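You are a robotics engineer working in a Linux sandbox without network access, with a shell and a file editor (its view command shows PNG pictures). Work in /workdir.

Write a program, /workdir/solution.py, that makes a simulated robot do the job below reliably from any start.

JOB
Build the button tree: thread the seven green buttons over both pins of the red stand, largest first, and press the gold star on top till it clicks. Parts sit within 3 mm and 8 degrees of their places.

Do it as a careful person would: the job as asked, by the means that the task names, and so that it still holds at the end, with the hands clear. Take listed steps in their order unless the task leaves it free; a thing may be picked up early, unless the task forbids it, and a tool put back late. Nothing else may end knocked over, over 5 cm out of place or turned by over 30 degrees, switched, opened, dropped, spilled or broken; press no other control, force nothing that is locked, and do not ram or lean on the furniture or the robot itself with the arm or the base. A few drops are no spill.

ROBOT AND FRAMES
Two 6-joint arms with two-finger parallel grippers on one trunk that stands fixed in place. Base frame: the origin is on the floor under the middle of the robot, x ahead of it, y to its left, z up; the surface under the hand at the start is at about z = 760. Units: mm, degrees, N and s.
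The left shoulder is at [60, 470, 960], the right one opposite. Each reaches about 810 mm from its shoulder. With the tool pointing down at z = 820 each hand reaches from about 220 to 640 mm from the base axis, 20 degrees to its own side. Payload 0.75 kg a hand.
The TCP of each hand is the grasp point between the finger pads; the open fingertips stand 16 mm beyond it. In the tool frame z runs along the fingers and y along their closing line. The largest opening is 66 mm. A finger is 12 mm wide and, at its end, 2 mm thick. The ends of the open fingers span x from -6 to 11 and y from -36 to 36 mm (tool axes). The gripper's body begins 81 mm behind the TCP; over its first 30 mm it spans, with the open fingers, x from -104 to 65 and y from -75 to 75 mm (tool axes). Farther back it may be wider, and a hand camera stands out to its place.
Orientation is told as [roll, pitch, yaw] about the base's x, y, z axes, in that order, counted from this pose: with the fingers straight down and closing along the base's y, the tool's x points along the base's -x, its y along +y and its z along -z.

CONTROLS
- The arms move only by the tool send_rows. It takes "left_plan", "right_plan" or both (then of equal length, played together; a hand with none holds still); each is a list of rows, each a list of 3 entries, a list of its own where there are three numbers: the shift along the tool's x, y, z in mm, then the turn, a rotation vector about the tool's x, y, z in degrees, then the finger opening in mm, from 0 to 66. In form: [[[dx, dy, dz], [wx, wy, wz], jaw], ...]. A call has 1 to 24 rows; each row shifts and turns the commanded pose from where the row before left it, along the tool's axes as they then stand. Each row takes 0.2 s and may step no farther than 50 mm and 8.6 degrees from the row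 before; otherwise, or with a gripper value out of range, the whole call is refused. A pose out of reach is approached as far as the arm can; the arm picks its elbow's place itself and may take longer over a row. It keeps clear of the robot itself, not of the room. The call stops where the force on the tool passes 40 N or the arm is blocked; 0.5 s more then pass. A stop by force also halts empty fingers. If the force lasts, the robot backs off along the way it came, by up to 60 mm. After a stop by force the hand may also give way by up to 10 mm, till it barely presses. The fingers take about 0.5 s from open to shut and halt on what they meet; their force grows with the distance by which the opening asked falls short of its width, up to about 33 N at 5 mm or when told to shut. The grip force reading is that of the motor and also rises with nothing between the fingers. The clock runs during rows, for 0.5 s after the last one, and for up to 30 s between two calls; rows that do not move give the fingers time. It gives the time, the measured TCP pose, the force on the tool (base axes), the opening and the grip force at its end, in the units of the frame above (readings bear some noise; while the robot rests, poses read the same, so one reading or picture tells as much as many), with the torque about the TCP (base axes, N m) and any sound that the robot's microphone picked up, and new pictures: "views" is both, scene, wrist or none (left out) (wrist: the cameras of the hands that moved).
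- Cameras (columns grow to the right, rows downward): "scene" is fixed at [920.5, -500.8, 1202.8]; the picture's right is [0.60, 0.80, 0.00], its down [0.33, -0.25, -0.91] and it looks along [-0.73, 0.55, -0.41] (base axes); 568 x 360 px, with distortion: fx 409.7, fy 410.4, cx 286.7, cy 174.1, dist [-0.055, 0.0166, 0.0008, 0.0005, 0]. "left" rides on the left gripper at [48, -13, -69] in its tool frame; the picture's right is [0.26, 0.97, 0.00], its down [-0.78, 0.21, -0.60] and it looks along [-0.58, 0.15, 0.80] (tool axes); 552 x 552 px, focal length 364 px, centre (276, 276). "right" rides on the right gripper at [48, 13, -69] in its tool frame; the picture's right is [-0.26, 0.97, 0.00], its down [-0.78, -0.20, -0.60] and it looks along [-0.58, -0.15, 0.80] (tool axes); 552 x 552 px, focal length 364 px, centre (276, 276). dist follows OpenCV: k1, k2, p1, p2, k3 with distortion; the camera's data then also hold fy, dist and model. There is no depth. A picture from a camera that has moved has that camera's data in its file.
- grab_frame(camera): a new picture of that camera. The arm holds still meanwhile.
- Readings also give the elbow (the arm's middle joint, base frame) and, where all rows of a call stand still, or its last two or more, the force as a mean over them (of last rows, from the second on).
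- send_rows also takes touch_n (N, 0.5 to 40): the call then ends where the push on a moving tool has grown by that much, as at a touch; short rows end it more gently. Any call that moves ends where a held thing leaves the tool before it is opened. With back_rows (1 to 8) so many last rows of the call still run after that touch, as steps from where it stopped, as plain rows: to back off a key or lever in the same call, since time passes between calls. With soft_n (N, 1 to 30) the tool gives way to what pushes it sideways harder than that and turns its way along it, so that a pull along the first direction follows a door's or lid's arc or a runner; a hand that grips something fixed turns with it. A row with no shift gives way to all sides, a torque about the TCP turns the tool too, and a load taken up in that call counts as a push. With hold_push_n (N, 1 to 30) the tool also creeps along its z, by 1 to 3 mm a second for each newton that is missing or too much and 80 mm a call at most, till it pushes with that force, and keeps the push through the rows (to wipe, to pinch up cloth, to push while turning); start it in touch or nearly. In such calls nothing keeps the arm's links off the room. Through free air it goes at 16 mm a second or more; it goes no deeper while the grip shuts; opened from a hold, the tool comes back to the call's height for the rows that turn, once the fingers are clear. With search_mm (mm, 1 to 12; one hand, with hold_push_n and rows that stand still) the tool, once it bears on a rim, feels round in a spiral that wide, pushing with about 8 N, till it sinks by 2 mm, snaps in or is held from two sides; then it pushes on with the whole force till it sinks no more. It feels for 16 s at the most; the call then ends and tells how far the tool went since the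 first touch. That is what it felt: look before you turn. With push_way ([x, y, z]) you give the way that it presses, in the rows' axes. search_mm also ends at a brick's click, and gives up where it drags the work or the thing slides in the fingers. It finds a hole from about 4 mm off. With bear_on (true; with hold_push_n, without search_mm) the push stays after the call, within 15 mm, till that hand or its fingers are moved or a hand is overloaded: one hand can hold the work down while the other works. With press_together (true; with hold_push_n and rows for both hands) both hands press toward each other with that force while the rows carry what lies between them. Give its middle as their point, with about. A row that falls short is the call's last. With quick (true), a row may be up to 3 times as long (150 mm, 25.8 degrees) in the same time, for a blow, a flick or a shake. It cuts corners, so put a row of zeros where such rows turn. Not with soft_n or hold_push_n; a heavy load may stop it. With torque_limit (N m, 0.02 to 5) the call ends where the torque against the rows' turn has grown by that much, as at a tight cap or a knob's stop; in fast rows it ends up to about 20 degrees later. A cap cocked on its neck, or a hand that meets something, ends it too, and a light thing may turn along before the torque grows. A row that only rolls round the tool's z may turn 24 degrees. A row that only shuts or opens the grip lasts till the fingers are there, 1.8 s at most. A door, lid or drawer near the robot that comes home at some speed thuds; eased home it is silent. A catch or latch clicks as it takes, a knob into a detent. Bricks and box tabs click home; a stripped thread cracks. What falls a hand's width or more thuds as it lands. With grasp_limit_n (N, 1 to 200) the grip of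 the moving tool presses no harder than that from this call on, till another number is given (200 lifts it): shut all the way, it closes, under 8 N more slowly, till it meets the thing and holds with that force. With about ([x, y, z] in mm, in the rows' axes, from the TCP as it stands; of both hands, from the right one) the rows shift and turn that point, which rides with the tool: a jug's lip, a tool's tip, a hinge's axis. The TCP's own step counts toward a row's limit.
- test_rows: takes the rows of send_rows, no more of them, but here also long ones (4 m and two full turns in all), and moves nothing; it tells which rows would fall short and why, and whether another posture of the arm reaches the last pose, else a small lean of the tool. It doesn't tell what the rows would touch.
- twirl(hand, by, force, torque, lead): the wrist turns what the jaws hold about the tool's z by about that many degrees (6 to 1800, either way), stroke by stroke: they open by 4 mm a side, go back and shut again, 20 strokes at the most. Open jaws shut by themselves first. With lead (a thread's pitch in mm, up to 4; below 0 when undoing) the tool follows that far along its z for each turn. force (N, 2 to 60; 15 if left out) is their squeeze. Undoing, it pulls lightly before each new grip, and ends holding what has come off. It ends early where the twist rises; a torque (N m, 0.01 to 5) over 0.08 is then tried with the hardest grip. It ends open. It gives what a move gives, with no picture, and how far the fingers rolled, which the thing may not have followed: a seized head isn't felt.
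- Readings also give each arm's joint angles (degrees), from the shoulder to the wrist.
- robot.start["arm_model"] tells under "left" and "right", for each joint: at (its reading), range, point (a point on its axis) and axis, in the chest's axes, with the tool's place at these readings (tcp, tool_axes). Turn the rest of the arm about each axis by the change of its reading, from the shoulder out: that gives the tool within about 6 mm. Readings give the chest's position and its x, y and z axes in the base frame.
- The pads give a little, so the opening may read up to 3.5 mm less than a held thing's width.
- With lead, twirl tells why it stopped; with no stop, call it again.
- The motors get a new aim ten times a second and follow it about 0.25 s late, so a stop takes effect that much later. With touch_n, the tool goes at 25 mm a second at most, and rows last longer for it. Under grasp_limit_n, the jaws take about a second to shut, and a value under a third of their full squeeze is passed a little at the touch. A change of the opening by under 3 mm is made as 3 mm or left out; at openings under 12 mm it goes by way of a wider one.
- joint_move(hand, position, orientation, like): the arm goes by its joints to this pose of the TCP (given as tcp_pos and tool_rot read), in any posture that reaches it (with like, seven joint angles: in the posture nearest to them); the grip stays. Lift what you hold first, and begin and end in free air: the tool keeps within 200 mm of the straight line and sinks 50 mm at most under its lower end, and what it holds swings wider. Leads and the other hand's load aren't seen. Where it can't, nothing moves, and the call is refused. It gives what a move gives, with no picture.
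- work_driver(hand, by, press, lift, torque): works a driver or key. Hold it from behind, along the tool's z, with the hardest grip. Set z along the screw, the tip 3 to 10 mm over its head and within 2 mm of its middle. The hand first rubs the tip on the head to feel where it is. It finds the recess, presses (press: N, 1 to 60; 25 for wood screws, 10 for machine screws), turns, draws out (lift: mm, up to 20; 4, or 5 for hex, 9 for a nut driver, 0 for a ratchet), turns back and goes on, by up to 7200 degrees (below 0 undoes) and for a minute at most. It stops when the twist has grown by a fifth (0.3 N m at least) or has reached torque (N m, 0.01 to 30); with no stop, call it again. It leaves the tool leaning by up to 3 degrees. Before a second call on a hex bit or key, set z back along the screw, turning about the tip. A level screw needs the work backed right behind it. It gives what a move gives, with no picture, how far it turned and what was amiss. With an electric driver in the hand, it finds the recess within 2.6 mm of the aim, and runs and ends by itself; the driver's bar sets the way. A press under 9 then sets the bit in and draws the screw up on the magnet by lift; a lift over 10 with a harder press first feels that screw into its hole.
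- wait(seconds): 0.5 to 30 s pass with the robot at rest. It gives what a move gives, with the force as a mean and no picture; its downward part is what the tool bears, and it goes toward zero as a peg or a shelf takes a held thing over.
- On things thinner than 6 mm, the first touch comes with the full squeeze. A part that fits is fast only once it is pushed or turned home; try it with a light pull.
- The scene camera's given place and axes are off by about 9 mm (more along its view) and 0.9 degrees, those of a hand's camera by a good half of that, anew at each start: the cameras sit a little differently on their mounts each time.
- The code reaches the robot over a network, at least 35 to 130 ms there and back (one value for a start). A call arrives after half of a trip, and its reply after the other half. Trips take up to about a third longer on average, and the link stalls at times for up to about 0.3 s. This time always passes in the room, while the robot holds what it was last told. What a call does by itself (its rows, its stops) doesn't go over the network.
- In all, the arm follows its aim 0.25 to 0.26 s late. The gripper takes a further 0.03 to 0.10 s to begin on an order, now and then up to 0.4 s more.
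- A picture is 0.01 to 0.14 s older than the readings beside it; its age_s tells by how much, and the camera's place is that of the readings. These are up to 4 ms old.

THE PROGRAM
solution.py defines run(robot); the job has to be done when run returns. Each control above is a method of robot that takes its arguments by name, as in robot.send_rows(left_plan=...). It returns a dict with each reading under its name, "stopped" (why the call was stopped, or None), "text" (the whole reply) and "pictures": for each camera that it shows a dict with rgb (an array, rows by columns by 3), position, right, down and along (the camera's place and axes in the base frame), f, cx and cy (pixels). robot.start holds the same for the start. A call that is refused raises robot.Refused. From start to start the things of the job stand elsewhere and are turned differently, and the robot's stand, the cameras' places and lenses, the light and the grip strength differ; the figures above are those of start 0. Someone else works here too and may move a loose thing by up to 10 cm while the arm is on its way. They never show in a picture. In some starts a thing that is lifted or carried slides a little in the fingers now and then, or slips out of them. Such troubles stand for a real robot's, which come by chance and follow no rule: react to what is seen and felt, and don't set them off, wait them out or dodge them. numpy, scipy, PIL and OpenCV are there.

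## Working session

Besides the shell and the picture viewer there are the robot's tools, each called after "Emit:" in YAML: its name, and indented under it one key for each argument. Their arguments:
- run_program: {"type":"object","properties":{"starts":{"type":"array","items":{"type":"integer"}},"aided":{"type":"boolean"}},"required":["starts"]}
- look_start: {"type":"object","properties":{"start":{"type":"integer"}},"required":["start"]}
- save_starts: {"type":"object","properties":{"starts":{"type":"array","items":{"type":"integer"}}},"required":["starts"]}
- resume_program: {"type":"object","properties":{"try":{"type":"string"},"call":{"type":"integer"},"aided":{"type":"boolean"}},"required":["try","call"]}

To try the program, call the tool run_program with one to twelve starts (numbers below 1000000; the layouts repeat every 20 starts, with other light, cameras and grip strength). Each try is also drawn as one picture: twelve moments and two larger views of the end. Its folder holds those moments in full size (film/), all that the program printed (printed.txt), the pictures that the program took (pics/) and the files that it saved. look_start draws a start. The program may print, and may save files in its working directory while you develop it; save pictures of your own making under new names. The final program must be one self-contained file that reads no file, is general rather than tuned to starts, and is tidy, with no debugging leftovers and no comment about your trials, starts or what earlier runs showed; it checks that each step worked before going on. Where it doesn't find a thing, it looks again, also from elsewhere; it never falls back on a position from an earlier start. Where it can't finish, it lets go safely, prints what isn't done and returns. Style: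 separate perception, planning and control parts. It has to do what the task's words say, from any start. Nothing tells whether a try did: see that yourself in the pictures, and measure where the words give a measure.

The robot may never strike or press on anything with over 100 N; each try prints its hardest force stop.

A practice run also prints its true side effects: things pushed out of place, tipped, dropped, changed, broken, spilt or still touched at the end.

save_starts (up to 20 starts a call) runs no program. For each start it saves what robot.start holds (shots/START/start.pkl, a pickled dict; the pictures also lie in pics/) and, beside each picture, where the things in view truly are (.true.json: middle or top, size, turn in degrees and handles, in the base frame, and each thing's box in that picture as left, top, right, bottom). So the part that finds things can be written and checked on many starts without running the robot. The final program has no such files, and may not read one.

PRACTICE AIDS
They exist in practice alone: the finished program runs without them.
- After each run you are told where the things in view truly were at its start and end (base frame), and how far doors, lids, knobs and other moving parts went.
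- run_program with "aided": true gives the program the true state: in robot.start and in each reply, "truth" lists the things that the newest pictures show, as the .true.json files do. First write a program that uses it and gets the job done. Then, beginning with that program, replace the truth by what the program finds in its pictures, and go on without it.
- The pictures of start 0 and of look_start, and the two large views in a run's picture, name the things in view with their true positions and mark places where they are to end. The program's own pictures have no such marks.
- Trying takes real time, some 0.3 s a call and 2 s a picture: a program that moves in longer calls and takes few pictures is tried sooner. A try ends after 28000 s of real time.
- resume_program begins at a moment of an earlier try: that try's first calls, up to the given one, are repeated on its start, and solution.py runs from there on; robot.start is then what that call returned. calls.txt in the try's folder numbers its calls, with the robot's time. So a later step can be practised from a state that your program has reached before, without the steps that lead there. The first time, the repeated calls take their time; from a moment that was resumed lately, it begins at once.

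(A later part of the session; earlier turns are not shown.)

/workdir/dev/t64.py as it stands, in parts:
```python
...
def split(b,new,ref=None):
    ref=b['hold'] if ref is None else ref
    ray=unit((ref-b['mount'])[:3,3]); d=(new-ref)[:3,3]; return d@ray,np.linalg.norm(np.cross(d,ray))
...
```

Emit:
run_program:
  starts: [250100,260206,270307,280401,290503,300605,310709,320812,330913,341014,351117,361218]

```text
start 250100: the program ran to its end; ended at 494 s after 218 calls; force stops 0; side effects: none; picture: runs/022_start250100/film.png
truly, at the start (base frame, mm): jumbo button middle [423.0, 32.0, 774.0], turned -89.0 degrees; jumbo button middle [544.0, -188.0, 771.0], turned 97.0 degrees; jumbo button middle [350.0, -37.0, 774.0], turned 111.0 degrees; jumbo button middle [375.0, -306.0, 774.0], turned -64.0 degrees; jumbo button middle [392.0, 180.0, 774.0], turned -129.0 degrees; jumbo button middle [533.0, -34.0, 773.0], turned 106.0 degrees; jumbo button middle [342.0, -95.0, 774.0], turned -166.0 degrees; star topper middle [350.0, -178.0, 779.0], turned -154.0 degrees; tree stand middle [465.0, -100.0, 842.0], turned -90.0 degrees; button tree board middle [425.0, -100.0, 769.0], turned -90.0 degrees; foam square sheet middle [639.0, 80.0, 763.0], turned -73.0 degrees; paper top hat middle [681.0, -99.0, 764.0], turned -3.0 degrees
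truly, at the end (base frame, mm): jumbo button middle [464.0, -101.0, 840.0], turned -89.0 degrees; jumbo button middle [464.0, -101.0, 850.0], turned 91.0 degrees; jumbo button middle [464.0, -101.0, 860.0], turned 91.0 degrees; jumbo button middle [464.0, -101.0, 870.0], turned 91.0 degrees; jumbo button middle [464.0, -101.0, 880.0], turned 91.0 degrees; jumbo button middle [464.0, -101.0, 890.0], turned 91.0 degrees; jumbo button middle [464.0, -101.0, 900.0], turned -89.0 degrees; star topper middle [464.0, -101.0, 931.0], turned 92.0 degrees; snow stamp middle [585.0, -620.0, 773.0], turned -88.0 degrees; tree stand middle [464.0, -101.0, 842.0], turned -89.0 degrees; button tree board middle [425.0, -100.0, 769.0], turned -90.0 degrees; red card front middle [645.0, 515.0, 760.0], turned -87.0 degrees
Done: the seven buttons are threaded and the star has clicked home.

start 260206: the program ran to its end; ended at 396 s after 192 calls; force stops 0; side effects: none; picture: runs/022_start260206/film.png
truly, at the start (base frame, mm): jumbo button middle [486.0, -186.0, 774.0], turned 98.0 degrees; jumbo button middle [389.0, 378.0, 774.0], turned -21.0 degrees; jumbo button middle [354.0, 178.0, 774.0], turned -81.0 degrees; jumbo button middle [496.0, -27.0, 774.0], turned -5.0 degrees; jumbo button middle [457.0, 191.0, 774.0], turned -123.0 degrees; jumbo button middle [343.0, -67.0, 774.0], turned -78.0 degrees; jumbo button middle [534.0, 191.0, 772.0], turned -42.0 degrees; star topper middle [310.0, 84.0, 774.0], turned 146.0 degrees; tree stand middle [465.0, 100.0, 842.0], turned -90.0 degrees; button tree board middle [425.0, 100.0, 769.0], turned -90.0 degrees; foam square backing paper middle [620.0, 272.0, 764.0], turned -73.0 degrees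; foam square backing paper middle [623.0, 259.0, 765.0], turned -73.0 degrees; foam square sheet middle [639.0, 280.0, 763.0], turned -73.0 degrees; paper top hat middle [681.0, 102.0, 764.0], turned -3.0 degrees; clear tape runner cap middle [728.0, 219.0, 768.0], turned 46.0 degrees; white card scrap middle [695.0, 101.0, 762.0], its own corners [[665.0, 165.0, 762.0], [660.0, 37.0, 762.0], [733.0, 38.0, 762.0], [731.0, 165.0, 762.0]], 100% lying open
truly, at the end (base frame, mm): jumbo button middle [465.0, 103.0, 840.0], turned -91.0 degrees; jumbo button middle [465.0, 103.0, 850.0], turned 89.0 degrees; jumbo button middle [465.0, 103.0, 860.0], turned 89.0 degrees; jumbo button middle [464.0, 103.0, 870.0], turned -91.0 degrees; jumbo button middle [464.0, 103.0, 880.0], turned -91.0 degrees; jumbo button middle [464.0, 103.0, 890.0], turned -91.0 degrees; jumbo button middle [464.0, 103.0, 900.0], turned -91.0 degrees; star topper middle [464.0, 103.0, 931.0], turned 90.0 degrees; snow stamp middle [585.0, -420.0, 773.0], turned -88.0 degrees; noel stamp middle [635.0, -460.0, 773.0], turned -98.0 degrees; tree stand middle [464.0, 103.0, 842.0], turned -91.0 degrees; joy stamp middle [640.0, -395.0, 773.0], turned -85.0 degrees; button tree board middle [425.0, 101.0, 769.0], turned -90.0 degrees
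Done: the seven buttons are threaded and the star has clicked home.

start 270307: the program ran to its end; ended at 460 s after 221 calls; force stops 0; side effects: none; picture: runs/022_start270307/film.png
truly, at the start (base frame, mm): jumbo button middle [490.0, -188.0, 774.0], turned 3.0 degrees; jumbo button middle [486.0, 28.0, 774.0], turned 98.0 degrees; jumbo button middle [449.0, 148.0, 774.0], turned 63.0 degrees; jumbo button middle [404.0, -386.0, 774.0], turned 106.0 degrees; jumbo button middle [310.0, 30.0, 771.0], turned -35.0 degrees; jumbo button middle [326.0, -267.0, 774.0], turned -81.0 degrees; jumbo button middle [515.0, 194.0, 774.0], turned -169.0 degrees; star topper middle [381.0, -306.0, 779.0], turned -100.0 degrees; tree stand middle [465.0, -100.0, 842.0], turned -90.0 degrees; button tree board middle [425.0, -100.0, 769.0], turned -90.0 degrees; foam square sheet middle [639.0, 80.0, 763.0], turned -73.0 degrees; paper top hat middle [681.0, -99.0, 764.0], turned -3.0 degrees; white card scrap middle [695.0, -99.0, 762.0], its own corners [[665.0, -36.0, 762.0], [660.0, -163.0, 762.0], [733.0, -162.0, 762.0], [731.0, -35.0, 762.0]], 100% lying open
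truly, at the end (base frame, mm): jumbo button middle [464.0, -101.0, 840.0], turned -90.0 degrees; jumbo button middle [464.0, -101.0, 850.0], turned 90.0 degrees; jumbo button middle [464.0, -101.0, 860.0], turned -90.0 degrees; jumbo button middle [464.0, -101.0, 870.0], turned -90.0 degrees; jumbo button middle [464.0, -101.0, 880.0], turned -90.0 degrees; jumbo button middle [464.0, -101.0, 890.0], turned 90.0 degrees; jumbo button middle [464.0, -101.0, 900.0], turned -90.0 degrees; star topper middle [464.0, -101.0, 931.0], turned 94.0 degrees; snow stamp middle [585.0, -620.0, 773.0], turned -88.0 degrees; tree stand middle [464.0, -101.0, 842.0], turned -90.0 degrees; button tree board middle [425.0, -100.0, 769.0], turned -90.0 degrees
Done: the seven buttons are threaded and the star has clicked home.

start 280401: the program ran to its end; ended at 518 s after 250 calls; force stops 0; side effects: none; picture: runs/022_start280401/film.png
truly, at the start (base frame, mm): jumbo button middle [356.0, -65.0, 774.0], turned 35.0 degrees; jumbo button middle [504.0, -145.0, 774.0], turned -1.0 degrees; jumbo button middle [316.0, 85.0, 773.0], turned 40.0 degrees; jumbo button middle [521.0, -316.0, 774.0], turned -70.0 degrees; jumbo button middle [523.0, 228.0, 774.0], turned -86.0 degrees; jumbo button middle [536.0, 129.0, 771.0], turned -34.0 degrees; jumbo button middle [473.0, 16.0, 774.0], turned -144.0 degrees; star topper middle [458.0, -342.0, 779.0], turned 48.0 degrees; tree stand middle [465.0, -50.0, 842.0], turned -90.0 degrees; button tree board middle [425.0, -50.0, 769.0], turned -90.0 degrees; foam square sheet middle [639.0, 130.0, 763.0], turned -73.0 degrees; paper top hat middle [681.0, -49.0, 764.0], turned -3.0 degrees; white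 card scrap middle [695.0, -49.0, 762.0], its own corners [[665.0, 14.0, 762.0], [660.0, -113.0, 762.0], [733.0, -112.0, 762.0], [731.0, 15.0, 762.0]], 100% lying open; clear tape runner cap middle [728.0, 69.0, 768.0], turned 46.0 degrees
truly, at the end (base frame, mm): jumbo button middle [468.0, -51.0, 840.0], turned 90.0 degrees; jumbo button middle [468.0, -51.0, 850.0], turned -90.0 degrees; jumbo button middle [468.0, -51.0, 860.0], turned -90.0 degrees; jumbo button middle [469.0, -51.0, 870.0], turned -90.0 degrees; jumbo button middle [469.0, -51.0, 880.0], turned 90.0 degrees; jumbo button middle [469.0, -51.0, 890.0], turned 90.0 degrees; jumbo button middle [469.0, -51.0, 900.0], turned 90.0 degrees; star topper middle [469.0, -51.0, 931.0], turned 90.0 degrees; snow stamp middle [585.0, -570.0, 773.0], turned -88.0 degrees; joy stamp middle [640.0, -545.0, 773.0], turned -85.0 degrees
Done: the seven buttons are threaded and the star has clicked home.

start 290503: the program ran to its end; ended at 457 s after 225 calls; force stops 0; side effects: none; picture: runs/022_start290503/film.png
truly, at the start (base frame, mm): jumbo button middle [370.0, 53.0, 774.0], turned -20.0 degrees; jumbo button middle [474.0, 196.0, 774.0], turned -157.0 degrees; jumbo button middle [326.0, 156.0, 774.0], turned -166.0 degrees; jumbo button middle [317.0, -77.0, 773.0], turned 19.0 degrees; jumbo button middle [389.0, 134.0, 774.0], turned 160.0 degrees; jumbo button middle [536.0, -28.0, 771.0], turned 140.0 degrees; jumbo button middle [408.0, 218.0, 774.0], turned -57.0 degrees; star topper middle [334.0, -252.0, 775.0], turned -179.0 degrees; tree stand middle [465.0, 50.0, 842.0], turned -90.0 degrees; button tree board middle [425.0, 50.0, 769.0],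 turned -90.0 degrees; foam square sheet middle [639.0, 230.0, 763.0], turned -73.0 degrees; paper top hat middle [681.0, 51.0, 764.0], turned -3.0 degrees; white card scrap middle [695.0, 51.0, 762.0], its own corners [[665.0, 114.0, 762.0], [660.0, -13.0, 762.0], [733.0, -12.0, 762.0], [731.0, 115.0, 762.0]], 100% lying open
truly, at the end (base frame, mm): jumbo button middle [465.0, 51.0, 840.0], turned -90.0 degrees; jumbo button middle [465.0, 51.0, 850.0], turned -90.0 degrees; jumbo button middle [465.0, 51.0, 860.0], turned 90.0 degrees; jumbo button middle [465.0, 51.0, 870.0], turned 90.0 degrees; jumbo button middle [465.0, 51.0, 880.0], turned 88.0 degrees; jumbo button middle [465.0, 51.0, 890.0], turned 88.0 degrees; jumbo button middle [465.0, 51.0, 900.0], turned 89.0 degrees; star topper middle [465.0, 51.0, 931.0], turned 92.0 degrees; snow stamp middle [585.0, -470.0, 773.0], turned -88.0 degrees; joy stamp middle [640.0, -445.0, 773.0], turned -85.0 degrees; noel stamp middle [635.0, -510.0, 773.0], turned -98.0 degrees
Done: the seven buttons are threaded and the star has clicked home.

start 300605: the program ran to its end; ended at 474 s after 234 calls; force stops 0; side effects: none; picture: runs/022_start300605/film.png
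truly, at the start (base frame, mm): jumbo button middle [430.0, -62.0, 774.0], turned 39.0 degrees; jumbo button middle [327.0, 242.0, 774.0], turned -116.0 degrees; jumbo button middle [266.0, -17.0, 773.0], turned -35.0 degrees; jumbo button middle [276.0, -187.0, 774.0], turned 47.0 degrees; jumbo button middle [256.0, 67.0, 770.0], turned -98.0 degrees; jumbo button middle [255.0, 127.0, 769.0], turned 35.0 degrees; jumbo button middle [345.0, -10.0, 774.0], turned 139.0 degrees; star topper middle [380.0, -182.0, 779.0], turned 108.0 degrees; tree stand middle [415.0, 50.0, 842.0], turned -90.0 degrees; button tree board middle [375.0, 50.0, 769.0], turned -90.0 degrees; foam square sheet middle [589.0, 230.0, 763.0], turned -73.0 degrees
truly, at the end (base frame, mm): jumbo button middle [415.0, 52.0, 840.0], turned 91.0 degrees; jumbo button middle [415.0, 52.0, 850.0], turned 91.0 degrees; jumbo button middle [415.0, 52.0, 860.0], turned 91.0 degrees; jumbo button middle [415.0, 52.0, 870.0], turned 91.0 degrees; jumbo button middle [415.0, 52.0, 880.0], turned 91.0 degrees; jumbo button middle [415.0, 52.0, 890.0], turned 91.0 degrees; jumbo button middle [415.0, 52.0, 900.0], turned 91.0 degrees; star topper middle [415.0, 52.0, 931.0], turned 88.0 degrees; snow stamp middle [535.0, -470.0, 773.0], turned -88.0 degrees; joy stamp middle [590.0, -445.0, 773.0], turned -85.0 degrees; noel stamp middle [585.0, -510.0, 773.0], turned -98.0 degrees; wash brush middle [615.0, -593.0, 765.0], turned -90.0 degrees; foam square sheet middle [589.0, 230.0, 763.0], turned -73.0 degrees
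Done: the seven buttons are threaded and the star has clicked home.

start 310709: the program ran to its end; ended at 569 s after 262 calls; force stops 0; side effects: none; picture: runs/022_start310709/film.png
truly, at the start (base frame, mm): jumbo button middle [329.0, -111.0, 774.0], turned 80.0 degrees; jumbo button middle [391.0, 72.0, 774.0], turned -51.0 degrees; jumbo button middle [257.0, -21.0, 771.0], turned 49.0 degrees; jumbo button middle [290.0, -437.0, 774.0], turned 103.0 degrees; jumbo button middle [472.0, -2.0, 774.0], turned -164.0 degrees; jumbo button middle [407.0, -368.0, 774.0], turned -31.0 degrees; jumbo button middle [353.0, 153.0, 774.0], turned -76.0 degrees; star topper middle [492.0, -78.0, 775.0], turned 74.0 degrees; tree stand middle [415.0, -150.0, 842.0], turned -90.0 degrees; button tree board middle [375.0, -150.0, 769.0], turned -90.0 degrees; paper top hat middle [631.0, -148.0, 764.0], turned -3.0 degrees; white card scrap middle [645.0, -149.0, 762.0], its own corners [[615.0, -85.0, 762.0], [610.0, -213.0, 762.0], [683.0, -212.0, 762.0], [681.0, -85.0, 762.0]], 100% lying open; foam square sheet middle [589.0, 30.0, 763.0], turned -73.0 degrees; grid mat middle [702.0, -150.0, 761.0], turned -90.0 degrees; clear tape runner cap middle [678.0, -31.0, 768.0], turned 46.0 degrees
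truly, at the end (base frame, mm): jumbo button middle [421.0, -150.0, 840.0], turned 91.0 degrees; jumbo button middle [421.0, -150.0, 850.0], turned -89.0 degrees; jumbo button middle [421.0, -150.0, 860.0], turned -89.0 degrees; jumbo button middle [421.0, -150.0, 870.0], turned -89.0 degrees; jumbo button middle [421.0, -150.0, 880.0], turned -89.0 degrees; jumbo button middle [421.0, -150.0, 890.0], turned 91.0 degrees; jumbo button middle [421.0, -150.0, 900.0], turned -89.0 degrees; star topper middle [421.0, -150.0, 931.0], turned 92.0 degrees; tree stand middle [421.0, -150.0, 842.0], turned -89.0 degrees; button tree board middle [382.0, -149.0, 769.0], turned -89.0 degrees; snow stamp middle [535.0, -670.0, 773.0], turned -88.0 degrees; joy stamp middle [590.0, -645.0, 773.0], turned -85.0 degrees
Trying again: the fingers missed the 30 mm button.
Trying again: the 30 mm button cannot be threaded as it is held.
Done: the seven buttons are threaded and the star has clicked home.

start 320812: the program ran to its end; ended at 428 s after 209 calls; force stops 0; side effects: none; picture: runs/022_start320812/film.png
truly, at the start (base frame, mm): jumbo button middle [363.0, -235.0, 772.0], turned 22.0 degrees; jumbo button middle [425.0, 228.0, 774.0], turned -115.0 degrees; jumbo button middle [439.0, 140.0, 774.0], turned 40.0 degrees; jumbo button middle [361.0, -21.0, 771.0], turned -124.0 degrees; jumbo button middle [383.0, -118.0, 774.0], turned 113.0 degrees; jumbo button middle [445.0, -4.0, 774.0], turned -130.0 degrees; jumbo button middle [362.0, 201.0, 770.0], turned -92.0 degrees; star topper middle [434.0, -179.0, 779.0], turned -136.0 degrees; tree stand middle [515.0, 50.0, 842.0], turned -90.0 degrees; button tree board middle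 [475.0, 50.0, 769.0], turned -90.0 degrees
truly, at the end (base frame, mm): jumbo button middle [514.0, 52.0, 840.0], turned 90.0 degrees; jumbo button middle [514.0, 52.0, 850.0], turned -90.0 degrees; jumbo button middle [514.0, 52.0, 860.0], turned 90.0 degrees; jumbo button middle [514.0, 52.0, 870.0], turned -90.0 degrees; jumbo button middle [514.0, 52.0, 880.0], turned 90.0 degrees; jumbo button middle [514.0, 52.0, 890.0], turned -90.0 degrees; jumbo button middle [514.0, 51.0, 900.0], turned 87.0 degrees; star topper middle [514.0, 51.0, 931.0], turned 88.0 degrees; snow stamp middle [635.0, -470.0, 773.0], turned -88.0 degrees
Done: the seven buttons are threaded and the star has clicked home.

start 330913: the program ran to its end; ended at 478 s after 231 calls; force stops 0; side effects: none; picture: runs/022_start330913/film.png
truly, at the start (base frame, mm): jumbo button middle [489.0, -199.0, 774.0], turned 108.0 degrees; jumbo button middle [338.0, 197.0, 774.0], turned 3.0 degrees; jumbo button middle [379.0, -81.0, 774.0], turned 109.0 degrees; jumbo button middle [477.0, -387.0, 774.0], turned -62.0 degrees; jumbo button middle [490.0, 155.0, 774.0], turned -47.0 degrees; jumbo button middle [341.0, -148.0, 774.0], turned 79.0 degrees; jumbo button middle [394.0, 164.0, 774.0], turned 66.0 degrees; star topper middle [352.0, -432.0, 770.0], turned 84.0 degrees; tree stand middle [465.0, -100.0, 842.0], turned -90.0 degrees; button tree board middle [425.0, -100.0, 769.0], turned -90.0 degrees; foam square sheet middle [639.0, 80.0, 763.0], turned -73.0 degrees
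truly, at the end (base frame, mm): jumbo button middle [462.0, -102.0, 840.0], turned 90.0 degrees; jumbo button middle [462.0, -102.0, 850.0], turned -90.0 degrees; jumbo button middle [463.0, -102.0, 860.0], turned 88.0 degrees; jumbo button middle [463.0, -102.0, 870.0], turned -92.0 degrees; jumbo button middle [463.0, -102.0, 880.0], turned 88.0 degrees; jumbo button middle [463.0, -102.0, 890.0], turned -92.0 degrees; jumbo button middle [463.0, -102.0, 900.0], turned -92.0 degrees; star topper middle [463.0, -102.0, 931.0], turned 85.0 degrees; snow stamp middle [585.0, -620.0, 773.0], turned -88.0 degrees; tree stand middle [463.0, -102.0, 842.0], turned -90.0 degrees; button tree board middle [425.0, -102.0, 769.0], turned -90.0 degrees; red card front middle [645.0, 515.0, 760.0], turned -87.0 degrees
Done: the seven buttons are threaded and the star has clicked home.

start 341014: the program ran to its end; ended at 467 s after 210 calls; force stops 0; side effects: none; picture: runs/022_start341014/film.png
truly, at the start (base frame, mm): jumbo button middle [324.0, -204.0, 774.0], turned 3.0 degrees; jumbo button middle [313.0, 105.0, 772.0], turned -152.0 degrees; jumbo button middle [355.0, 275.0, 774.0], turned -173.0 degrees; jumbo button middle [386.0, 68.0, 774.0], turned -176.0 degrees; jumbo button middle [434.0, -20.0, 774.0], turned 121.0 degrees; jumbo button middle [352.0, -84.0, 774.0], turned 132.0 degrees; jumbo button middle [395.0, 178.0, 774.0], turned -93.0 degrees; star topper middle [557.0, -211.0, 770.0], turned 40.0 degrees; tree stand middle [465.0, 100.0, 842.0], turned -90.0 degrees; button tree board middle [425.0, 100.0, 769.0], turned -90.0 degrees
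truly, at the end (base frame, mm): jumbo button middle [462.0, 100.0, 840.0], turned -91.0 degrees; jumbo button middle [462.0, 100.0, 850.0], turned -91.0 degrees; jumbo button middle [462.0, 100.0, 860.0], turned 89.0 degrees; jumbo button middle [462.0, 100.0, 870.0], turned 89.0 degrees; jumbo button middle [462.0, 100.0, 880.0], turned 89.0 degrees; jumbo button middle [462.0, 100.0, 890.0], turned 89.0 degrees; jumbo button middle [463.0, 100.0, 900.0], turned -91.0 degrees; star topper middle [463.0, 100.0, 931.0], turned 88.0 degrees; snow stamp middle [585.0, -420.0, 773.0], turned -88.0 degrees; noel stamp middle [635.0, -460.0, 773.0], turned -98.0 degrees; joy stamp middle [640.0, -395.0, 773.0], turned -85.0 degrees; tree stand middle [463.0, 100.0, 842.0], turned -91.0 degrees; button tree board middle [425.0, 100.0, 769.0], turned -90.0 degrees
Done: the seven buttons are threaded and the star has clicked home.

start 351117: the program ran to its end; ended at 493 s after 220 calls; force stops 0; side effects: none; picture: runs/022_start351117/film.png
truly, at the start (base frame, mm): jumbo button middle [461.0, -214.0, 774.0], turned 13.0 degrees; jumbo button middle [453.0, 262.0, 774.0], turned 25.0 degrees; jumbo button middle [321.0, 113.0, 774.0], turned 102.0 degrees; jumbo button middle [258.0, -77.0, 771.0], turned 29.0 degrees; jumbo button middle [489.0, 49.0, 771.0], turned -106.0 degrees; jumbo button middle [296.0, 38.0, 774.0], turned 141.0 degrees; jumbo button middle [331.0, -61.0, 774.0], turned 132.0 degrees; star topper middle [248.0, -136.0, 770.0], turned -176.0 degrees; tree stand middle [415.0, -50.0, 842.0], turned -90.0 degrees; button tree board middle [375.0, -50.0, 769.0], turned -90.0 degrees; paper top hat middle [631.0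, -49.0, 764.0], turned -3.0 degrees; white card scrap middle [645.0, -49.0, 762.0], its own corners [[615.0, 14.0, 762.0], [610.0, -113.0, 762.0], [683.0, -112.0, 762.0], [681.0, 15.0, 762.0]], 100% lying open
truly, at the end (base frame, mm): jumbo button middle [413.0, -52.0, 840.0], turned 90.0 degrees; jumbo button middle [413.0, -52.0, 850.0], turned -90.0 degrees; jumbo button middle [413.0, -52.0, 860.0], turned 90.0 degrees; jumbo button middle [413.0, -51.0, 870.0], turned -90.0 degrees; jumbo button middle [413.0, -52.0, 880.0], turned -90.0 degrees; jumbo button middle [413.0, -51.0, 890.0], turned 90.0 degrees; jumbo button middle [413.0, -51.0, 900.0], turned -90.0 degrees; star topper middle [414.0, -51.0, 931.0], turned 87.0 degrees; snow stamp middle [535.0, -570.0, 773.0], turned -88.0 degrees; joy stamp middle [590.0, -545.0, 773.0], turned -85.0 degrees; noel stamp middle [585.0, -610.0, 773.0], turned -98.0 degrees
Done: the seven buttons are threaded and the star has clicked home.

start 361218: the program ran to its end; ended at 525 s after 233 calls; force stops 0; side effects: none; picture: runs/022_start361218/film.png
truly, at the start (base frame, mm): jumbo button middle [493.0, -260.0, 771.0], turned -45.0 degrees; jumbo button middle [430.0, 252.0, 774.0], turned -134.0 degrees; jumbo button middle [463.0, -117.0, 774.0], turned -161.0 degrees; jumbo button middle [300.0, -270.0, 774.0], turned 61.0 degrees; jumbo button middle [495.0, 24.0, 770.0], turned -76.0 degrees; jumbo button middle [485.0, 114.0, 772.0], turned -86.0 degrees; jumbo button middle [361.0, -105.0, 774.0], turned 6.0 degrees; star topper middle [295.0, 43.0, 779.0], turned 17.0 degrees; tree stand middle [415.0, 0.0, 842.0], turned -90.0 degrees; button tree board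 middle [375.0, 0.0, 769.0], turned -90.0 degrees; foam square backing paper middle [575.0, 153.0, 765.0], turned -73.0 degrees; foam square sheet middle [589.0, 180.0, 763.0], turned -73.0 degrees; paper top hat middle [631.0, 1.0, 764.0], turned -3.0 degrees; white card scrap middle [645.0, 1.0, 762.0], its own corners [[615.0, 64.0, 762.0], [610.0, -63.0, 762.0], [683.0, -62.0, 762.0], [681.0, 65.0, 762.0]], 100% lying open; joy stamp middle [590.0, -495.0, 773.0], turned -85.0 degrees; clear tape runner cap middle [678.0, 119.0, 768.0], turned 46.0 degrees
truly, at the end (base frame, mm): jumbo button middle [414.0, -2.0, 840.0], turned 90.0 degrees; jumbo button middle [414.0, -2.0, 850.0], turned 90.0 degrees; jumbo button middle [414.0, -2.0, 860.0], turned 90.0 degrees; jumbo button middle [414.0, -2.0, 870.0], turned -90.0 degrees; jumbo button middle [415.0, -2.0, 880.0], turned -90.0 degrees; jumbo button middle [415.0, -1.0, 890.0], turned 92.0 degrees; jumbo button middle [415.0, -1.0, 900.0], turned -88.0 degrees; star topper middle [415.0, -1.0, 931.0], turned 89.0 degrees; snow stamp middle [535.0, -520.0, 773.0], turned -88.0 degrees; joy stamp middle [590.0, -495.0, 773.0], turned -85.0 degrees; noel stamp middle [585.0, -560.0, 773.0], turned -98.0 degrees; red card front middle [595.0, 615.0, 760.0], turned -87.0 degrees
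Done: the seven buttons are threaded and the star has clicked home.
```

```bash
cd /workdir && md5sum solution.py dev/final.py && wc -l solution.py && ls runs | tail -15 && ls runs/022_start310709 && cat runs/022_start310709/printed.txt | head -80
```

```text
6da3a43fcb6e351ae2b049dc9428e9b9  solution.py
6da3a43fcb6e351ae2b049dc9428e9b9  dev/final.py
1696 solution.py
021_start71014
021_start81015
021_start91016
022_start250100
022_start260206
022_start270307
022_start280401
022_start290503
022_start300605
022_start310709
022_start320812
022_start330913
022_start341014
022_start351117
022_start361218
calls.txt
film
film.png
pics
printed.txt
solution.py
Trying again: the fingers missed the 30 mm button.
Trying again: the 30 mm button cannot be threaded as it is held.
Done: the seven buttons are threaded and the star has clicked home.
```

View /workdir/runs/022_start310709/film.png

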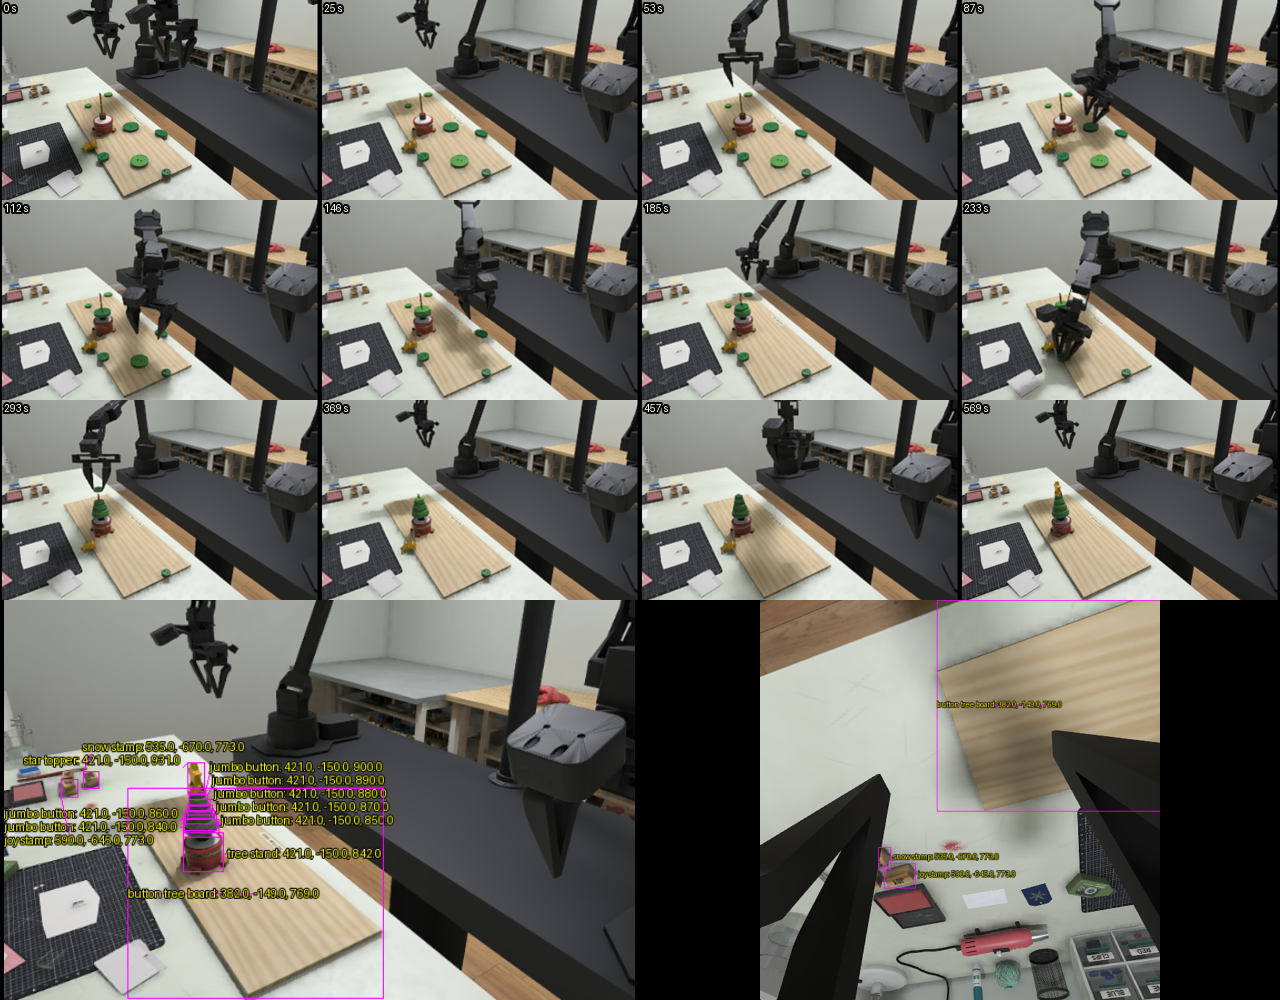

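```bash
cd /workdir && ls runs/022_start310709/pics | head -20; ls runs/022_start310709/pics | wc -l; ls runs/022_start310709/pics | grep scene | head -50; ls runs/022_start310709/film; wc -l runs/022_start310709/calls.txt; head -30 runs/022_start310709/calls.txt | cut -c1-200
```

```text
000_left.json
000_left.png
000_right.json
000_right.png
000_scene.json
000_scene.png
002_left.json
002_left.png
003_left.json
003_left.png
005_left.json
005_left.png
006_left.json
006_left.png
009_right.json
009_right.png
010_right.json
010_right.png
011_right.json
011_right.png
212
000_scene.json
000_scene.png
00_0s.png
01_25s.png
02_53s.png
03_87s.png
04_112s.png
05_146s.png
06_185s.png
07_233s.png
08_293s.png
09_369s.png
10_457s.png
11_569s.png
262 runs/022_start310709/calls.txt
1 2.5 s send_rows
2 4.8 s send_rows
3 6.4 s send_rows
4 8.4 s send_rows
5 10.1 s send_rows
6 12.5 s send_rows
7 13.9 s send_rows
8 15.6 s send_rows
9 17.6 s send_rows
10 19.3 s send_rows
11 25.2 s send_rows
12 29.0 s send_rows
13 31.7 s send_rows
14 35.7 s send_rows
15 40.2 s send_rows
16 42.6 s send_rows
17 45.5 s send_rows
18 50.1 s send_rows
19 52.7 s send_rows
20 56.4 s send_rows
21 58.8 s send_rows
22 64.3 s send_rows
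23 65.3 s send_rows
24 67.1 s send_rows
25 77.7 s send_rows
26 78.9 s send_rows
27 82.0 s send_rows
28 87.5 s send_rows
29 88.5 s send_rows
30 89.5 s send_rows
```

```bash
cd /workdir && sed -n 1,420p solution.py
```

```text
"""Builds the button tree: seven buttons over the stand's two pins, then the star.

The motors' readings are steady but offset, so the program first calibrates both
arms and hand cameras against the stand and the fingertips. Each part is then
found, grasped, measured again in the hand, lined up over the pins and lowered.

Layout: geometry, models of the parts and the arm, perception, planning, control,
and the job itself. Lengths are in mm, angles in degrees, poses are 4 x 4 matrices.
"""
import copy
import itertools
import re
from collections import namedtuple

import cv2
import numpy as np
from scipy.optimize import linear_sum_assignment
from scipy.spatial.transform import Rotation

# ------------------------------------------------------------------ geometry

UP = np.array([0.0, 0.0, 1.0])
TOOL_DOWN = np.diag([-1.0, 1.0, -1.0])


def rotation(vector):
    return cv2.Rodrigues(np.radians(np.asarray(vector, float)))[0]


def rotation_vector(matrix):
    return np.degrees(cv2.Rodrigues(np.ascontiguousarray(matrix))[0].ravel())


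def frame(position=(0, 0, 0), axes=np.eye(3)):
    pose = np.eye(4)
    pose[:3, :3], pose[:3, 3] = axes, position
    return pose


def inverse(pose):
    return frame(-pose[:3, :3].T @ pose[:3, 3], pose[:3, :3].T)


def transform(pose, points):
    return np.asarray(points, float) @ pose[:3, :3].T + pose[:3, 3]


def shifted(pose, shift):
    return frame(pose[:3, 3] + shift, pose[:3, :3])


def nudged(pose, step):
    """The pose shifted by step[:3] and turned in place by step[3:], in its parent's axes."""
    return frame(pose[:3, 3] + step[:3], rotation(step[3:6]) @ pose[:3, :3])


def difference(goal, pose):
    """The step that nudges pose onto goal."""
    return np.r_[goal[:3, 3] - pose[:3, 3], rotation_vector(goal[:3, :3] @ pose[:3, :3].T)]


def spun(pose, angle):
    """The pose turned about its own z axis."""
    return pose @ frame(axes=rotation(angle * UP))


def tool_axes(heading, lean):
    """A tool whose fingers point down, leaning out toward the heading; the camera is behind."""
    return rotation(heading * UP) @ rotation([0, -lean, 0]) @ TOOL_DOWN


def heading_of(vector):
    return np.degrees(np.arctan2(vector[1], vector[0]))


def unit(vector):
    return vector / np.linalg.norm(vector, axis=-1, keepdims=True)


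def rotated(vectors, axis, angles):
    """Many vectors turned about one axis, each by its own angle."""
    angles = np.radians(angles)[..., None]
    along = (vectors @ axis)[..., None] * axis
    return along + np.cos(angles) * (vectors - along) + np.sin(angles) * np.cross(axis, vectors)


def turn_between(axis, first, second):
    """The angles about an axis that take the first vectors toward the second."""
    return np.degrees(np.arctan2(np.cross(first, second) @ axis,
                                 np.sum(first * second, -1) - (first @ axis) * (second @ axis)))


def robust_fit(residuals, start, spread, rounds=4, scale=0.5):
    """Gauss-Newton with Cauchy weights; spread is each unknown's prior width about zero."""
    values, spread = np.array(start, float), np.asarray(spread, float)
    for _ in range(rounds):
        errors = residuals(values)
        slopes = np.array([residuals(values + 1e-3 * axis) - errors
                           for axis in np.eye(len(values))]).T / 1e-3
        width = max(scale, 2 * np.median(np.abs(errors))) if len(errors) else scale
        weights = 1 / (width ** 2 + errors ** 2)
        normal = slopes.T @ (slopes * weights[:, None]) + np.diag(spread ** -2)
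        values -= np.linalg.solve(normal, slopes.T @ (weights * errors) + values / spread ** 2)
    return values


# -------------------------------------------------------------------- models

SIDES = {'left': 1, 'right': -1}
TABLE_Z, BOARD_Z = 760.0, 769.0
DECK_X, DECK_Z = 185.0, 840.0                     # the front edge and the top of the robot's own deck
SEARCH_AREA = ((200.0, -620.0), (680.0, 620.0))   # the low and high corner of where parts are looked for
BOARD_AREA = ((-145.0, 65.0), (-310.0, 310.0))    # x and y ranges about the stand's place on the board

# The stand's frame is at its foot, with the pins side by side and the longer one toward +y.
POT_RADIUS, DISC_HEIGHT, DISC_RADIUS = 34.0, 43.5, 29.3
TRUNK_HEIGHT, SHORT_PIN, LONG_PIN = 66.0, 142.0, 145.0
PIN_OFFSET, PIN_RADIUS = 5.5, 1.35

# A button's frame is at its middle, with z through its face and the holes along y.
BUTTON_DIAMETERS = (58, 52, 46, 40, 35, 30, 25)
BUTTON_THICKNESS, BUTTON_FILLET = 10.0, 0.8
HOLE_RADIUS, HOLE_DEPTH = 2.2, 0.7    # of the dark spot that a hole shows as

# The star's frame is under its hub, with z toward its top and the holes along y.
HUB_DIAMETER = 24
HUB_PROFILE = ((11.3, 0.0), (11.8, 0.5), (11.8, 10.7), (8.8, 13.7))    # radius, z
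STAR_MIDDLE, STAR_OUTER, STAR_INNER, STAR_THICKNESS = 29.0, 20.3, 10.2, 11.1
STAR_SHOULDERS = 37.0                 # the level upper edges of its side points
HUB_HOLE_RADIUS, HUB_HOLE_DEPTH = 1.9, 0.5

FULL_GAP = 66.0
FINGER_TIP_Z, FINGER_TIP_X = 16.0, (-2.5, 7.8)
FINGER_SECTIONS = [(FINGER_TIP_Z, *FINGER_TIP_X, 1.5), (-58.0, -14.7, 23.7, 31.0)]    # z, x from, x to, thickness


def ring(radius, z, y=0.0, count=48):
    angles = np.linspace(0, 2 * np.pi, count, endpoint=False)
    return np.c_[radius * np.cos(angles), y + radius * np.sin(angles), np.full(count, z)]


def button_solids(diameter):
    """Shapes are lists of convex solids, each given by its vertices."""
    radius, half = diameter / 2 - 0.1 - BUTTON_FILLET, BUTTON_THICKNESS / 2 - BUTTON_FILLET
    return [np.vstack([ring(radius + BUTTON_FILLET * np.cos(a), side * (half + BUTTON_FILLET * np.sin(a)))
                       for side in (-1, 1) for a in np.linspace(0, np.pi / 2, 4)])]


def star_solids():
    angles = np.radians(np.arange(10) * 36)
    radii = np.tile([STAR_OUTER, STAR_INNER], 5)
    corners = np.c_[np.zeros(10), radii * np.sin(angles), STAR_MIDDLE + radii * np.cos(angles)]
    half = np.array([STAR_THICKNESS / 2, 0, 0])
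    arms = [np.vstack([corners[[k - 1, k, k + 1]], [0, 0, STAR_MIDDLE]]) for k in range(0, 10, 2)]
    return ([np.vstack([piece - half, piece + half]) for piece in (*arms, corners[4:7])]
            + [np.vstack([ring(radius, z) for radius, z in HUB_PROFILE])])


def disc_solids():
    return [ring(DISC_RADIUS, DISC_HEIGHT)]


def stack_solids(stacked):
    """The lowest so many buttons on the stand, generously."""
    return [np.vstack([ring(diameter / 2 + 1, TRUNK_HEIGHT + level * BUTTON_THICKNESS) for level in (k, k + 1)])
            for k, diameter in enumerate(BUTTON_DIAMETERS[:stacked])]


def tree_solids(stacked):
    """The stand and what is on it, generously."""
    trunk = np.vstack([ring(11, DISC_HEIGHT), ring(11, TRUNK_HEIGHT)])
    return [np.vstack([ring(POT_RADIUS, 0), ring(POT_RADIUS, DISC_HEIGHT + 2)]), trunk, *pin_solids(),
            *stack_solids(stacked)]


def pin_solids(bottom=TRUNK_HEIGHT):
    return [np.vstack([ring(PIN_RADIUS, bottom, y, 16), ring(PIN_RADIUS, top - 2, y, 16), ring(0.8, top, y, 16)])
            for y, top in ((-PIN_OFFSET, SHORT_PIN), (PIN_OFFSET, LONG_PIN))]


def finger_solids(gap):
    return [np.array([[x, side * (gap / 2 + y), z] for z, near, far, thickness in FINGER_SECTIONS
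                      for x in (near, far) for y in (0.45, thickness)]) for side in (-1, 1)]


class Part:
    """A button or the star: its shape, its width where it is gripped, and how it lies on a flat surface."""

    def __init__(self, diameter=None):
        if diameter:
            self.kind, self.name, self.width = 'button', f'the {diameter} mm button', diameter
            self.solids, self.underside, self.reach = button_solids(diameter), -BUTTON_THICKNESS / 2, diameter / 2
            self.balls = np.c_[np.vstack([ring(diameter / 2 - 5, 0, count=12), [0, 0, 0]]), np.full(13, 6)]
            self.middle, self.lying = np.zeros(3), frame(-self.underside * UP)
            self.rests = [np.eye(3)] + [rotation(yaw * UP) @ rotation([tilt, 0, 0])
                                        for tilt in (17, 33) for yaw in range(0, 360, 45)]
        else:
            self.kind, self.name, self.width = 'star', 'the star', HUB_DIAMETER
            self.solids, self.underside, self.reach = star_solids(), 0.0, 30.0
            self.balls = np.array([[0, 0, 7, 13], [0, 0, 28, 12], [0, 0, 42, 8], [0, 13, 33, 8], [0, -13, 33, 8]])
            self.middle, self.lying = np.array([0, 0, 21.0]), frame([21, 0, 13], rotation([0, -99, 0]))
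            self.rests = [rotation(yaw * UP) @ rotation([0, -tilt, 0])
                          for tilt in (87, 106) for yaw in range(0, 360, 12)]


BUTTONS = [Part(diameter) for diameter in BUTTON_DIAMETERS]
STAR = Part()
PARTS = BUTTONS + [STAR]


class Chain:
    """One arm's kinematics, from the robot's own description of its joints."""

    def __init__(self, start, side):
        model = start['arm_model'][side]
        self.used = [k for k, (low, high) in enumerate(model['range']) if high > low]
        chest = frame(start['chest position'], rotation(rotation_vector(np.transpose(start['chest axes']))))
        self.home = np.array(model['at'])[self.used]
        self.limits = np.array(model['range'])[self.used]
        self.points = transform(chest, model['point'])[self.used]
        self.axes = unit(np.array(model['axis'])[self.used]) @ chest[:3, :3].T
        self.tool = chest @ frame(model['tcp'], rotation(rotation_vector(np.transpose(model['tool_axes']))))
        self.shoulder = self.points[1]
        self.hand_length = np.linalg.norm(self.tool[:3, 3] - self.points[4])
        self.span = sum(np.linalg.norm(self.points[a] - self.points[b]) for a, b in ((1, 2), (2, 4)))

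    def solve_forward(self, angles):
        """The tool's pose, and the joints' points and axes."""
        turn, shift, points, axes = np.eye(3), np.zeros(3), [], []
        for point, axis, angle in zip(self.points, self.axes, angles - self.home):
            points.append(turn @ point + shift)
            axes.append(turn @ axis)
            turn = turn @ rotation(axis * angle)
            shift = points[-1] - turn @ point
        return frame(shift, turn) @ self.tool, np.array(points), np.array(axes)

    def pose(self, angles):
        return self.solve_forward(angles)[0]

    def jacobian(self, angles):
        """The tool's pose, and its change in mm and degrees for a degree of each joint."""
        pose, points, axes = self.solve_forward(angles)
        return pose, np.vstack([np.radians(np.cross(axes, pose[:3, 3] - points)).T, axes.T])

    def wrist(self, poses):
        return poses[..., :3, 3] - self.hand_length * poses[..., :3, 2]

    def slack(self, poses):
        """How much farther the arm could stretch."""
        return self.span - np.linalg.norm(self.wrist(poses) - self.shoulder, axis=-1)

    def angles(self, poses):
        """The joint angles for one pose or many, elbow up and wrist bent as at the start."""
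        waist, shoulder, elbow, forearm, bend, roll = self.axes
        upper, fore = self.points[2] - self.shoulder, self.points[4] - self.points[2]
        reach = self.wrist(poses) - self.shoulder
        turns = [turn_between(waist, upper + fore, reach)]
        reach = rotated(reach, waist, -turns[0])
        cosine = (np.sum(reach ** 2, -1) - upper @ upper - fore @ fore) / 2 / np.sqrt((upper @ upper) * (fore @ fore))
        folding = self._opening(elbow, upper, fore, cosine)
        turns += [turn_between(shoulder, upper + rotated(fore, elbow, folding), reach), folding]
        pointing, across = (poses[..., :3, :3] @ (self.tool[:3, :3].T @ axis) for axis in (roll, bend))
        for axis, turn in zip(self.axes, turns):
            pointing, across = rotated(pointing, axis, -turn), rotated(across, axis, -turn)
        bending = self._opening(bend, forearm, roll, pointing @ forearm)
        turns += [turn_between(forearm, rotated(roll, bend, bending), pointing), bending]
        turns.append(turn_between(roll, bend, rotated(rotated(across, forearm, -turns[3]), bend, -bending)))
        return (self.home + np.stack(turns, -1) + 180) % 360 - 180

    @staticmethod
    def _opening(axis, first, second, cosine):
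        """The turn of the second vector that gives its angle with the first this cosine."""
        now = turn_between(axis, first, second)
        return np.sign(now) * np.degrees(np.arccos(np.clip(cosine, -1, 1))) - now

    def ease(self, poses):
        """How far poses are from full stretch, joint stops and a straight wrist; below 0 is too near."""
        angles = self.angles(poses)
        from_stops = np.minimum(angles - self.limits[:, 0], self.limits[:, 1] - angles).min(-1)
        return np.min([self.slack(poses) - 8, 2 * (from_stops - 4.5), np.abs(angles[..., 4]) - 18], axis=0)


# ---------------------------------------------------------------- perception

def greenness(rgb):
    red, green, blue = np.moveaxis(rgb, -1, 0)
    return np.clip(((green - np.maximum(red, blue)) / (red + green + blue + 30) - 0.02) / 0.06, 0, 1)


def goldness(rgb):
    red, green, blue = np.moveaxis(rgb, -1, 0)
    warm = np.clip((red - green) / 8 + 1, 0, 1)
    return warm * np.clip(((np.minimum(red, green) - blue) / (red + green + blue + 30) - 0.11) / 0.13, 0, 1)


def redness(rgb):
    red, green, blue = np.moveaxis(rgb, -1, 0)
    return np.clip(((red - 2 * green + blue) / (red + green + blue + 30) - 0.03) / 0.10, 0, 1)


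def whiteness(rgb):
    return np.clip((rgb.min(-1) / (rgb.max(-1) + 10) - 0.55) / 0.15, 0, 1)


def dimness(rgb):
    return -np.log(rgb.max(-1) + 8)


def shaded_green(rgb):
    """Cues to a button, also in the hand's shadow."""
    return np.stack([greenness(rgb), 0.6 * dimness(rgb)], -1)


def mirroring(rgb):
    """Cues to brass that mirrors a button: it is darker and less green than the button itself."""
    return np.stack([goldness(rgb), 1.5 * dimness(rgb), -greenness(rgb)], -1)


def darkness(rgb):
    return np.clip((5.0 - np.log(rgb.max(-1) + 1)) / 0.9, 0, 1)


def shaded_gold(rgb):
    """Cues to the star, which the hand's shadow may turn nearly black."""
    return np.stack([goldness(rgb), np.maximum(goldness(rgb), darkness(rgb))], -1)


class View:
    """A hand camera's picture, with the motor angles and the opening that it was taken at."""

    def __init__(self, rig, side, motors, gap, picture):
        self.rig, self.side, self.motors, self.gap = rig, side, motors, gap
        self.rgb = cv2.GaussianBlur(picture['rgb'].astype(np.float32), (0, 0), 0.6)
        self.focal = picture['f']
        self.centre = np.array([picture['cx'], picture['cy']]) - 0.5

    def changed(self, **changes):
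        other = copy.copy(self)
        vars(other).update(changes)
        return other

    def riding(self):
        """The same picture with the tool's frame taken for the world's, for things in the hand."""
        return self.changed(motors=None)

    @property
    def tool(self):
        return np.eye(4) if self.motors is None else self.rig.tool(self.side, self.motors)

    @property
    def camera(self):
        return self.tool @ self.rig.mounts[self.side]

    def pixels(self, points):
        """Where points given in the camera's frame appear."""
        return self.focal * points[..., :2] / np.maximum(points[..., 2:], 1.0) + self.centre

    def project(self, pose, points):
        return self.pixels(transform(inverse(self.camera) @ pose, points))

    def colours(self, pixels):
        pixels = pixels.astype(np.float32)
        return cv2.remap(self.rgb, pixels[..., 0], pixels[..., 1], cv2.INTER_LINEAR)

    def on_level(self, pixel, z):
        """The point at height z that a pixel looks at, or None for a pixel near the horizon."""
        camera = self.camera
        ray = camera[:3, :3] @ np.r_[(pixel - self.centre) / self.focal, 1]
        return camera[:3, 3] + ray * (z - camera[2, 3]) / ray[2] if ray[2] < -0.25 else None

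    def mask(self, bodies, margin=0):
        """The pixels covered by bodies, a list of (pose, solids)."""
        image = np.zeros(self.rgb.shape[:2], np.uint8)
        for pose, solids in bodies:
            to_camera = inverse(self.camera) @ pose
            for solid in solids:
                points = transform(to_camera, solid)
                if points[:, 2].min() > 2:
                    hull = cv2.convexHull(np.clip(self.pixels(points), -9000, 9000).astype(np.float32))
                    cv2.fillConvexPoly(image, np.round(hull * 16).astype(np.int32), 1, shift=4)
        if margin:
            image = cv2.dilate(image, cv2.getStructuringElement(cv2.MORPH_ELLIPSE, (2 * margin + 1,) * 2))
        return image

    def hidden(self, bodies=(), margin=4):
        """The pixels at the picture's border or behind the fingers or the given bodies."""
        image = self.mask([(self.tool, finger_solids(self.gap)), *bodies], margin)
        image[:4] = image[-4:] = image[:, :4] = image[:, -4:] = 1
        return image


def covered(mask, pixels):
    columns, rows = np.clip(np.round(pixels), 0, np.array(mask.shape[::-1]) - 1).astype(int).T
    return mask[rows, columns] > 0


class Edges(namedtuple('Edges', 'view points normals offsets expected')):
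    """Model points on an outline, each with the line in the picture that it was found on."""

    def errors(self, to_camera):
        return np.sum(self.view.pixels(transform(to_camera, self.points)) * self.normals, 1) - self.offsets

    def support(self, pose, within=1.0):
        """The share of the expected outline that was found where the pose puts it."""
        errors = self.errors(inverse(self.view.camera) @ pose)
        return np.sum(np.abs(errors) < within) / max(self.expected, 1)

    def drift(self, pose):
        """How many pixels a round outline was found from where the pose puts it, whatever its size."""
        if len(self.points) < max(5, 0.7 * self.expected):
            return np.inf
        errors = self.errors(inverse(self.view.camera) @ pose)
        return np.linalg.norm(np.linalg.lstsq(np.c_[self.normals, np.ones(len(errors))], errors, rcond=None)[0][:2])


def outline(view, pose, solids, spacing=3.0):
    """Points along the solids' common outline: in their frame, in the picture, and the normals."""
    to_camera = inverse(view.camera) @ pose
    found = []
    for solid in solids:
```

```bash
cd /workdir && cat > /tmp/cmp.py <<'E'
import cv2, numpy as np, glob, sys
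for run in ('022_start310709','022_start280401'):
    fs=sorted(glob.glob(f'runs/{run}/film/*.png'))
    ims=[cv2.imread(f) for f in fs]
    print(run, ims[0].shape)
    g=[cv2.cvtColor(i,cv2.COLOR_BGR2LAB)[...,2].astype(np.float32) for i in ims]
    # board mask by colour
    for f,im in zip(fs,ims):
        b,gr,r=np.moveaxis(im.astype(float),-1,0)
        m=((r-b)/(r+gr+b+30)>0.07)&(r>gr)&((r-2*gr+b)/(r+gr+b+30)<0.03)
        m=cv2.morphologyEx(m.astype(np.uint8),cv2.MORPH_OPEN,np.ones((3,3)))
        n,l,s,c=cv2.connectedComponentsWithStats(m)
        k=1+np.argmax(s[1:,4])
        print('  ',f.split('/')[-1],s[k])
E
python3 /tmp/cmp.py; cat runs/022_start280401/printed.txt
```

```text
022_start310709 (400, 640, 3)
   00_0s.png [  133   187   250   208 21171]
   01_25s.png [  134   190   248   204 20980]
   02_53s.png [  134   189   248   205 21054]
   03_87s.png [  134   190   248   204 20904]
   04_112s.png [  134   191   248   204 20604]
   05_146s.png [  134   191   248   203 21838]
   06_185s.png [  134   188   248   207 21726]
   07_233s.png [  206   217   176   178 14319]
   08_293s.png [  129   189   252   208 22335]
   09_369s.png [  129   189   252   208 22201]
   10_457s.png [  129   189   252   208 22561]
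   11_569s.png [  128   189   253   208 22525]
022_start280401 (400, 640, 3)
   00_0s.png [    4    71   631   303 54778]
   01_26s.png [    4    83   604   317 55398]
   02_53s.png [    4    97   520   274 49909]
   03_86s.png [    4    96   604   276 51634]
   04_110s.png [    4    96   520   275 49322]
   05_139s.png [    4    96   520   276 50487]
   06_174s.png [    4    96   612   276 52463]
   07_217s.png [    4    96   612   259 29522]
   08_269s.png [    4     0   518   371 79737]
   09_338s.png [    4     0   520   371 62515]
   10_423s.png [    4    96   520   275 48291]
   11_518s.png [    4    60   631   295 32839]
Done: the seven buttons are threaded and the star has clicked home.
```

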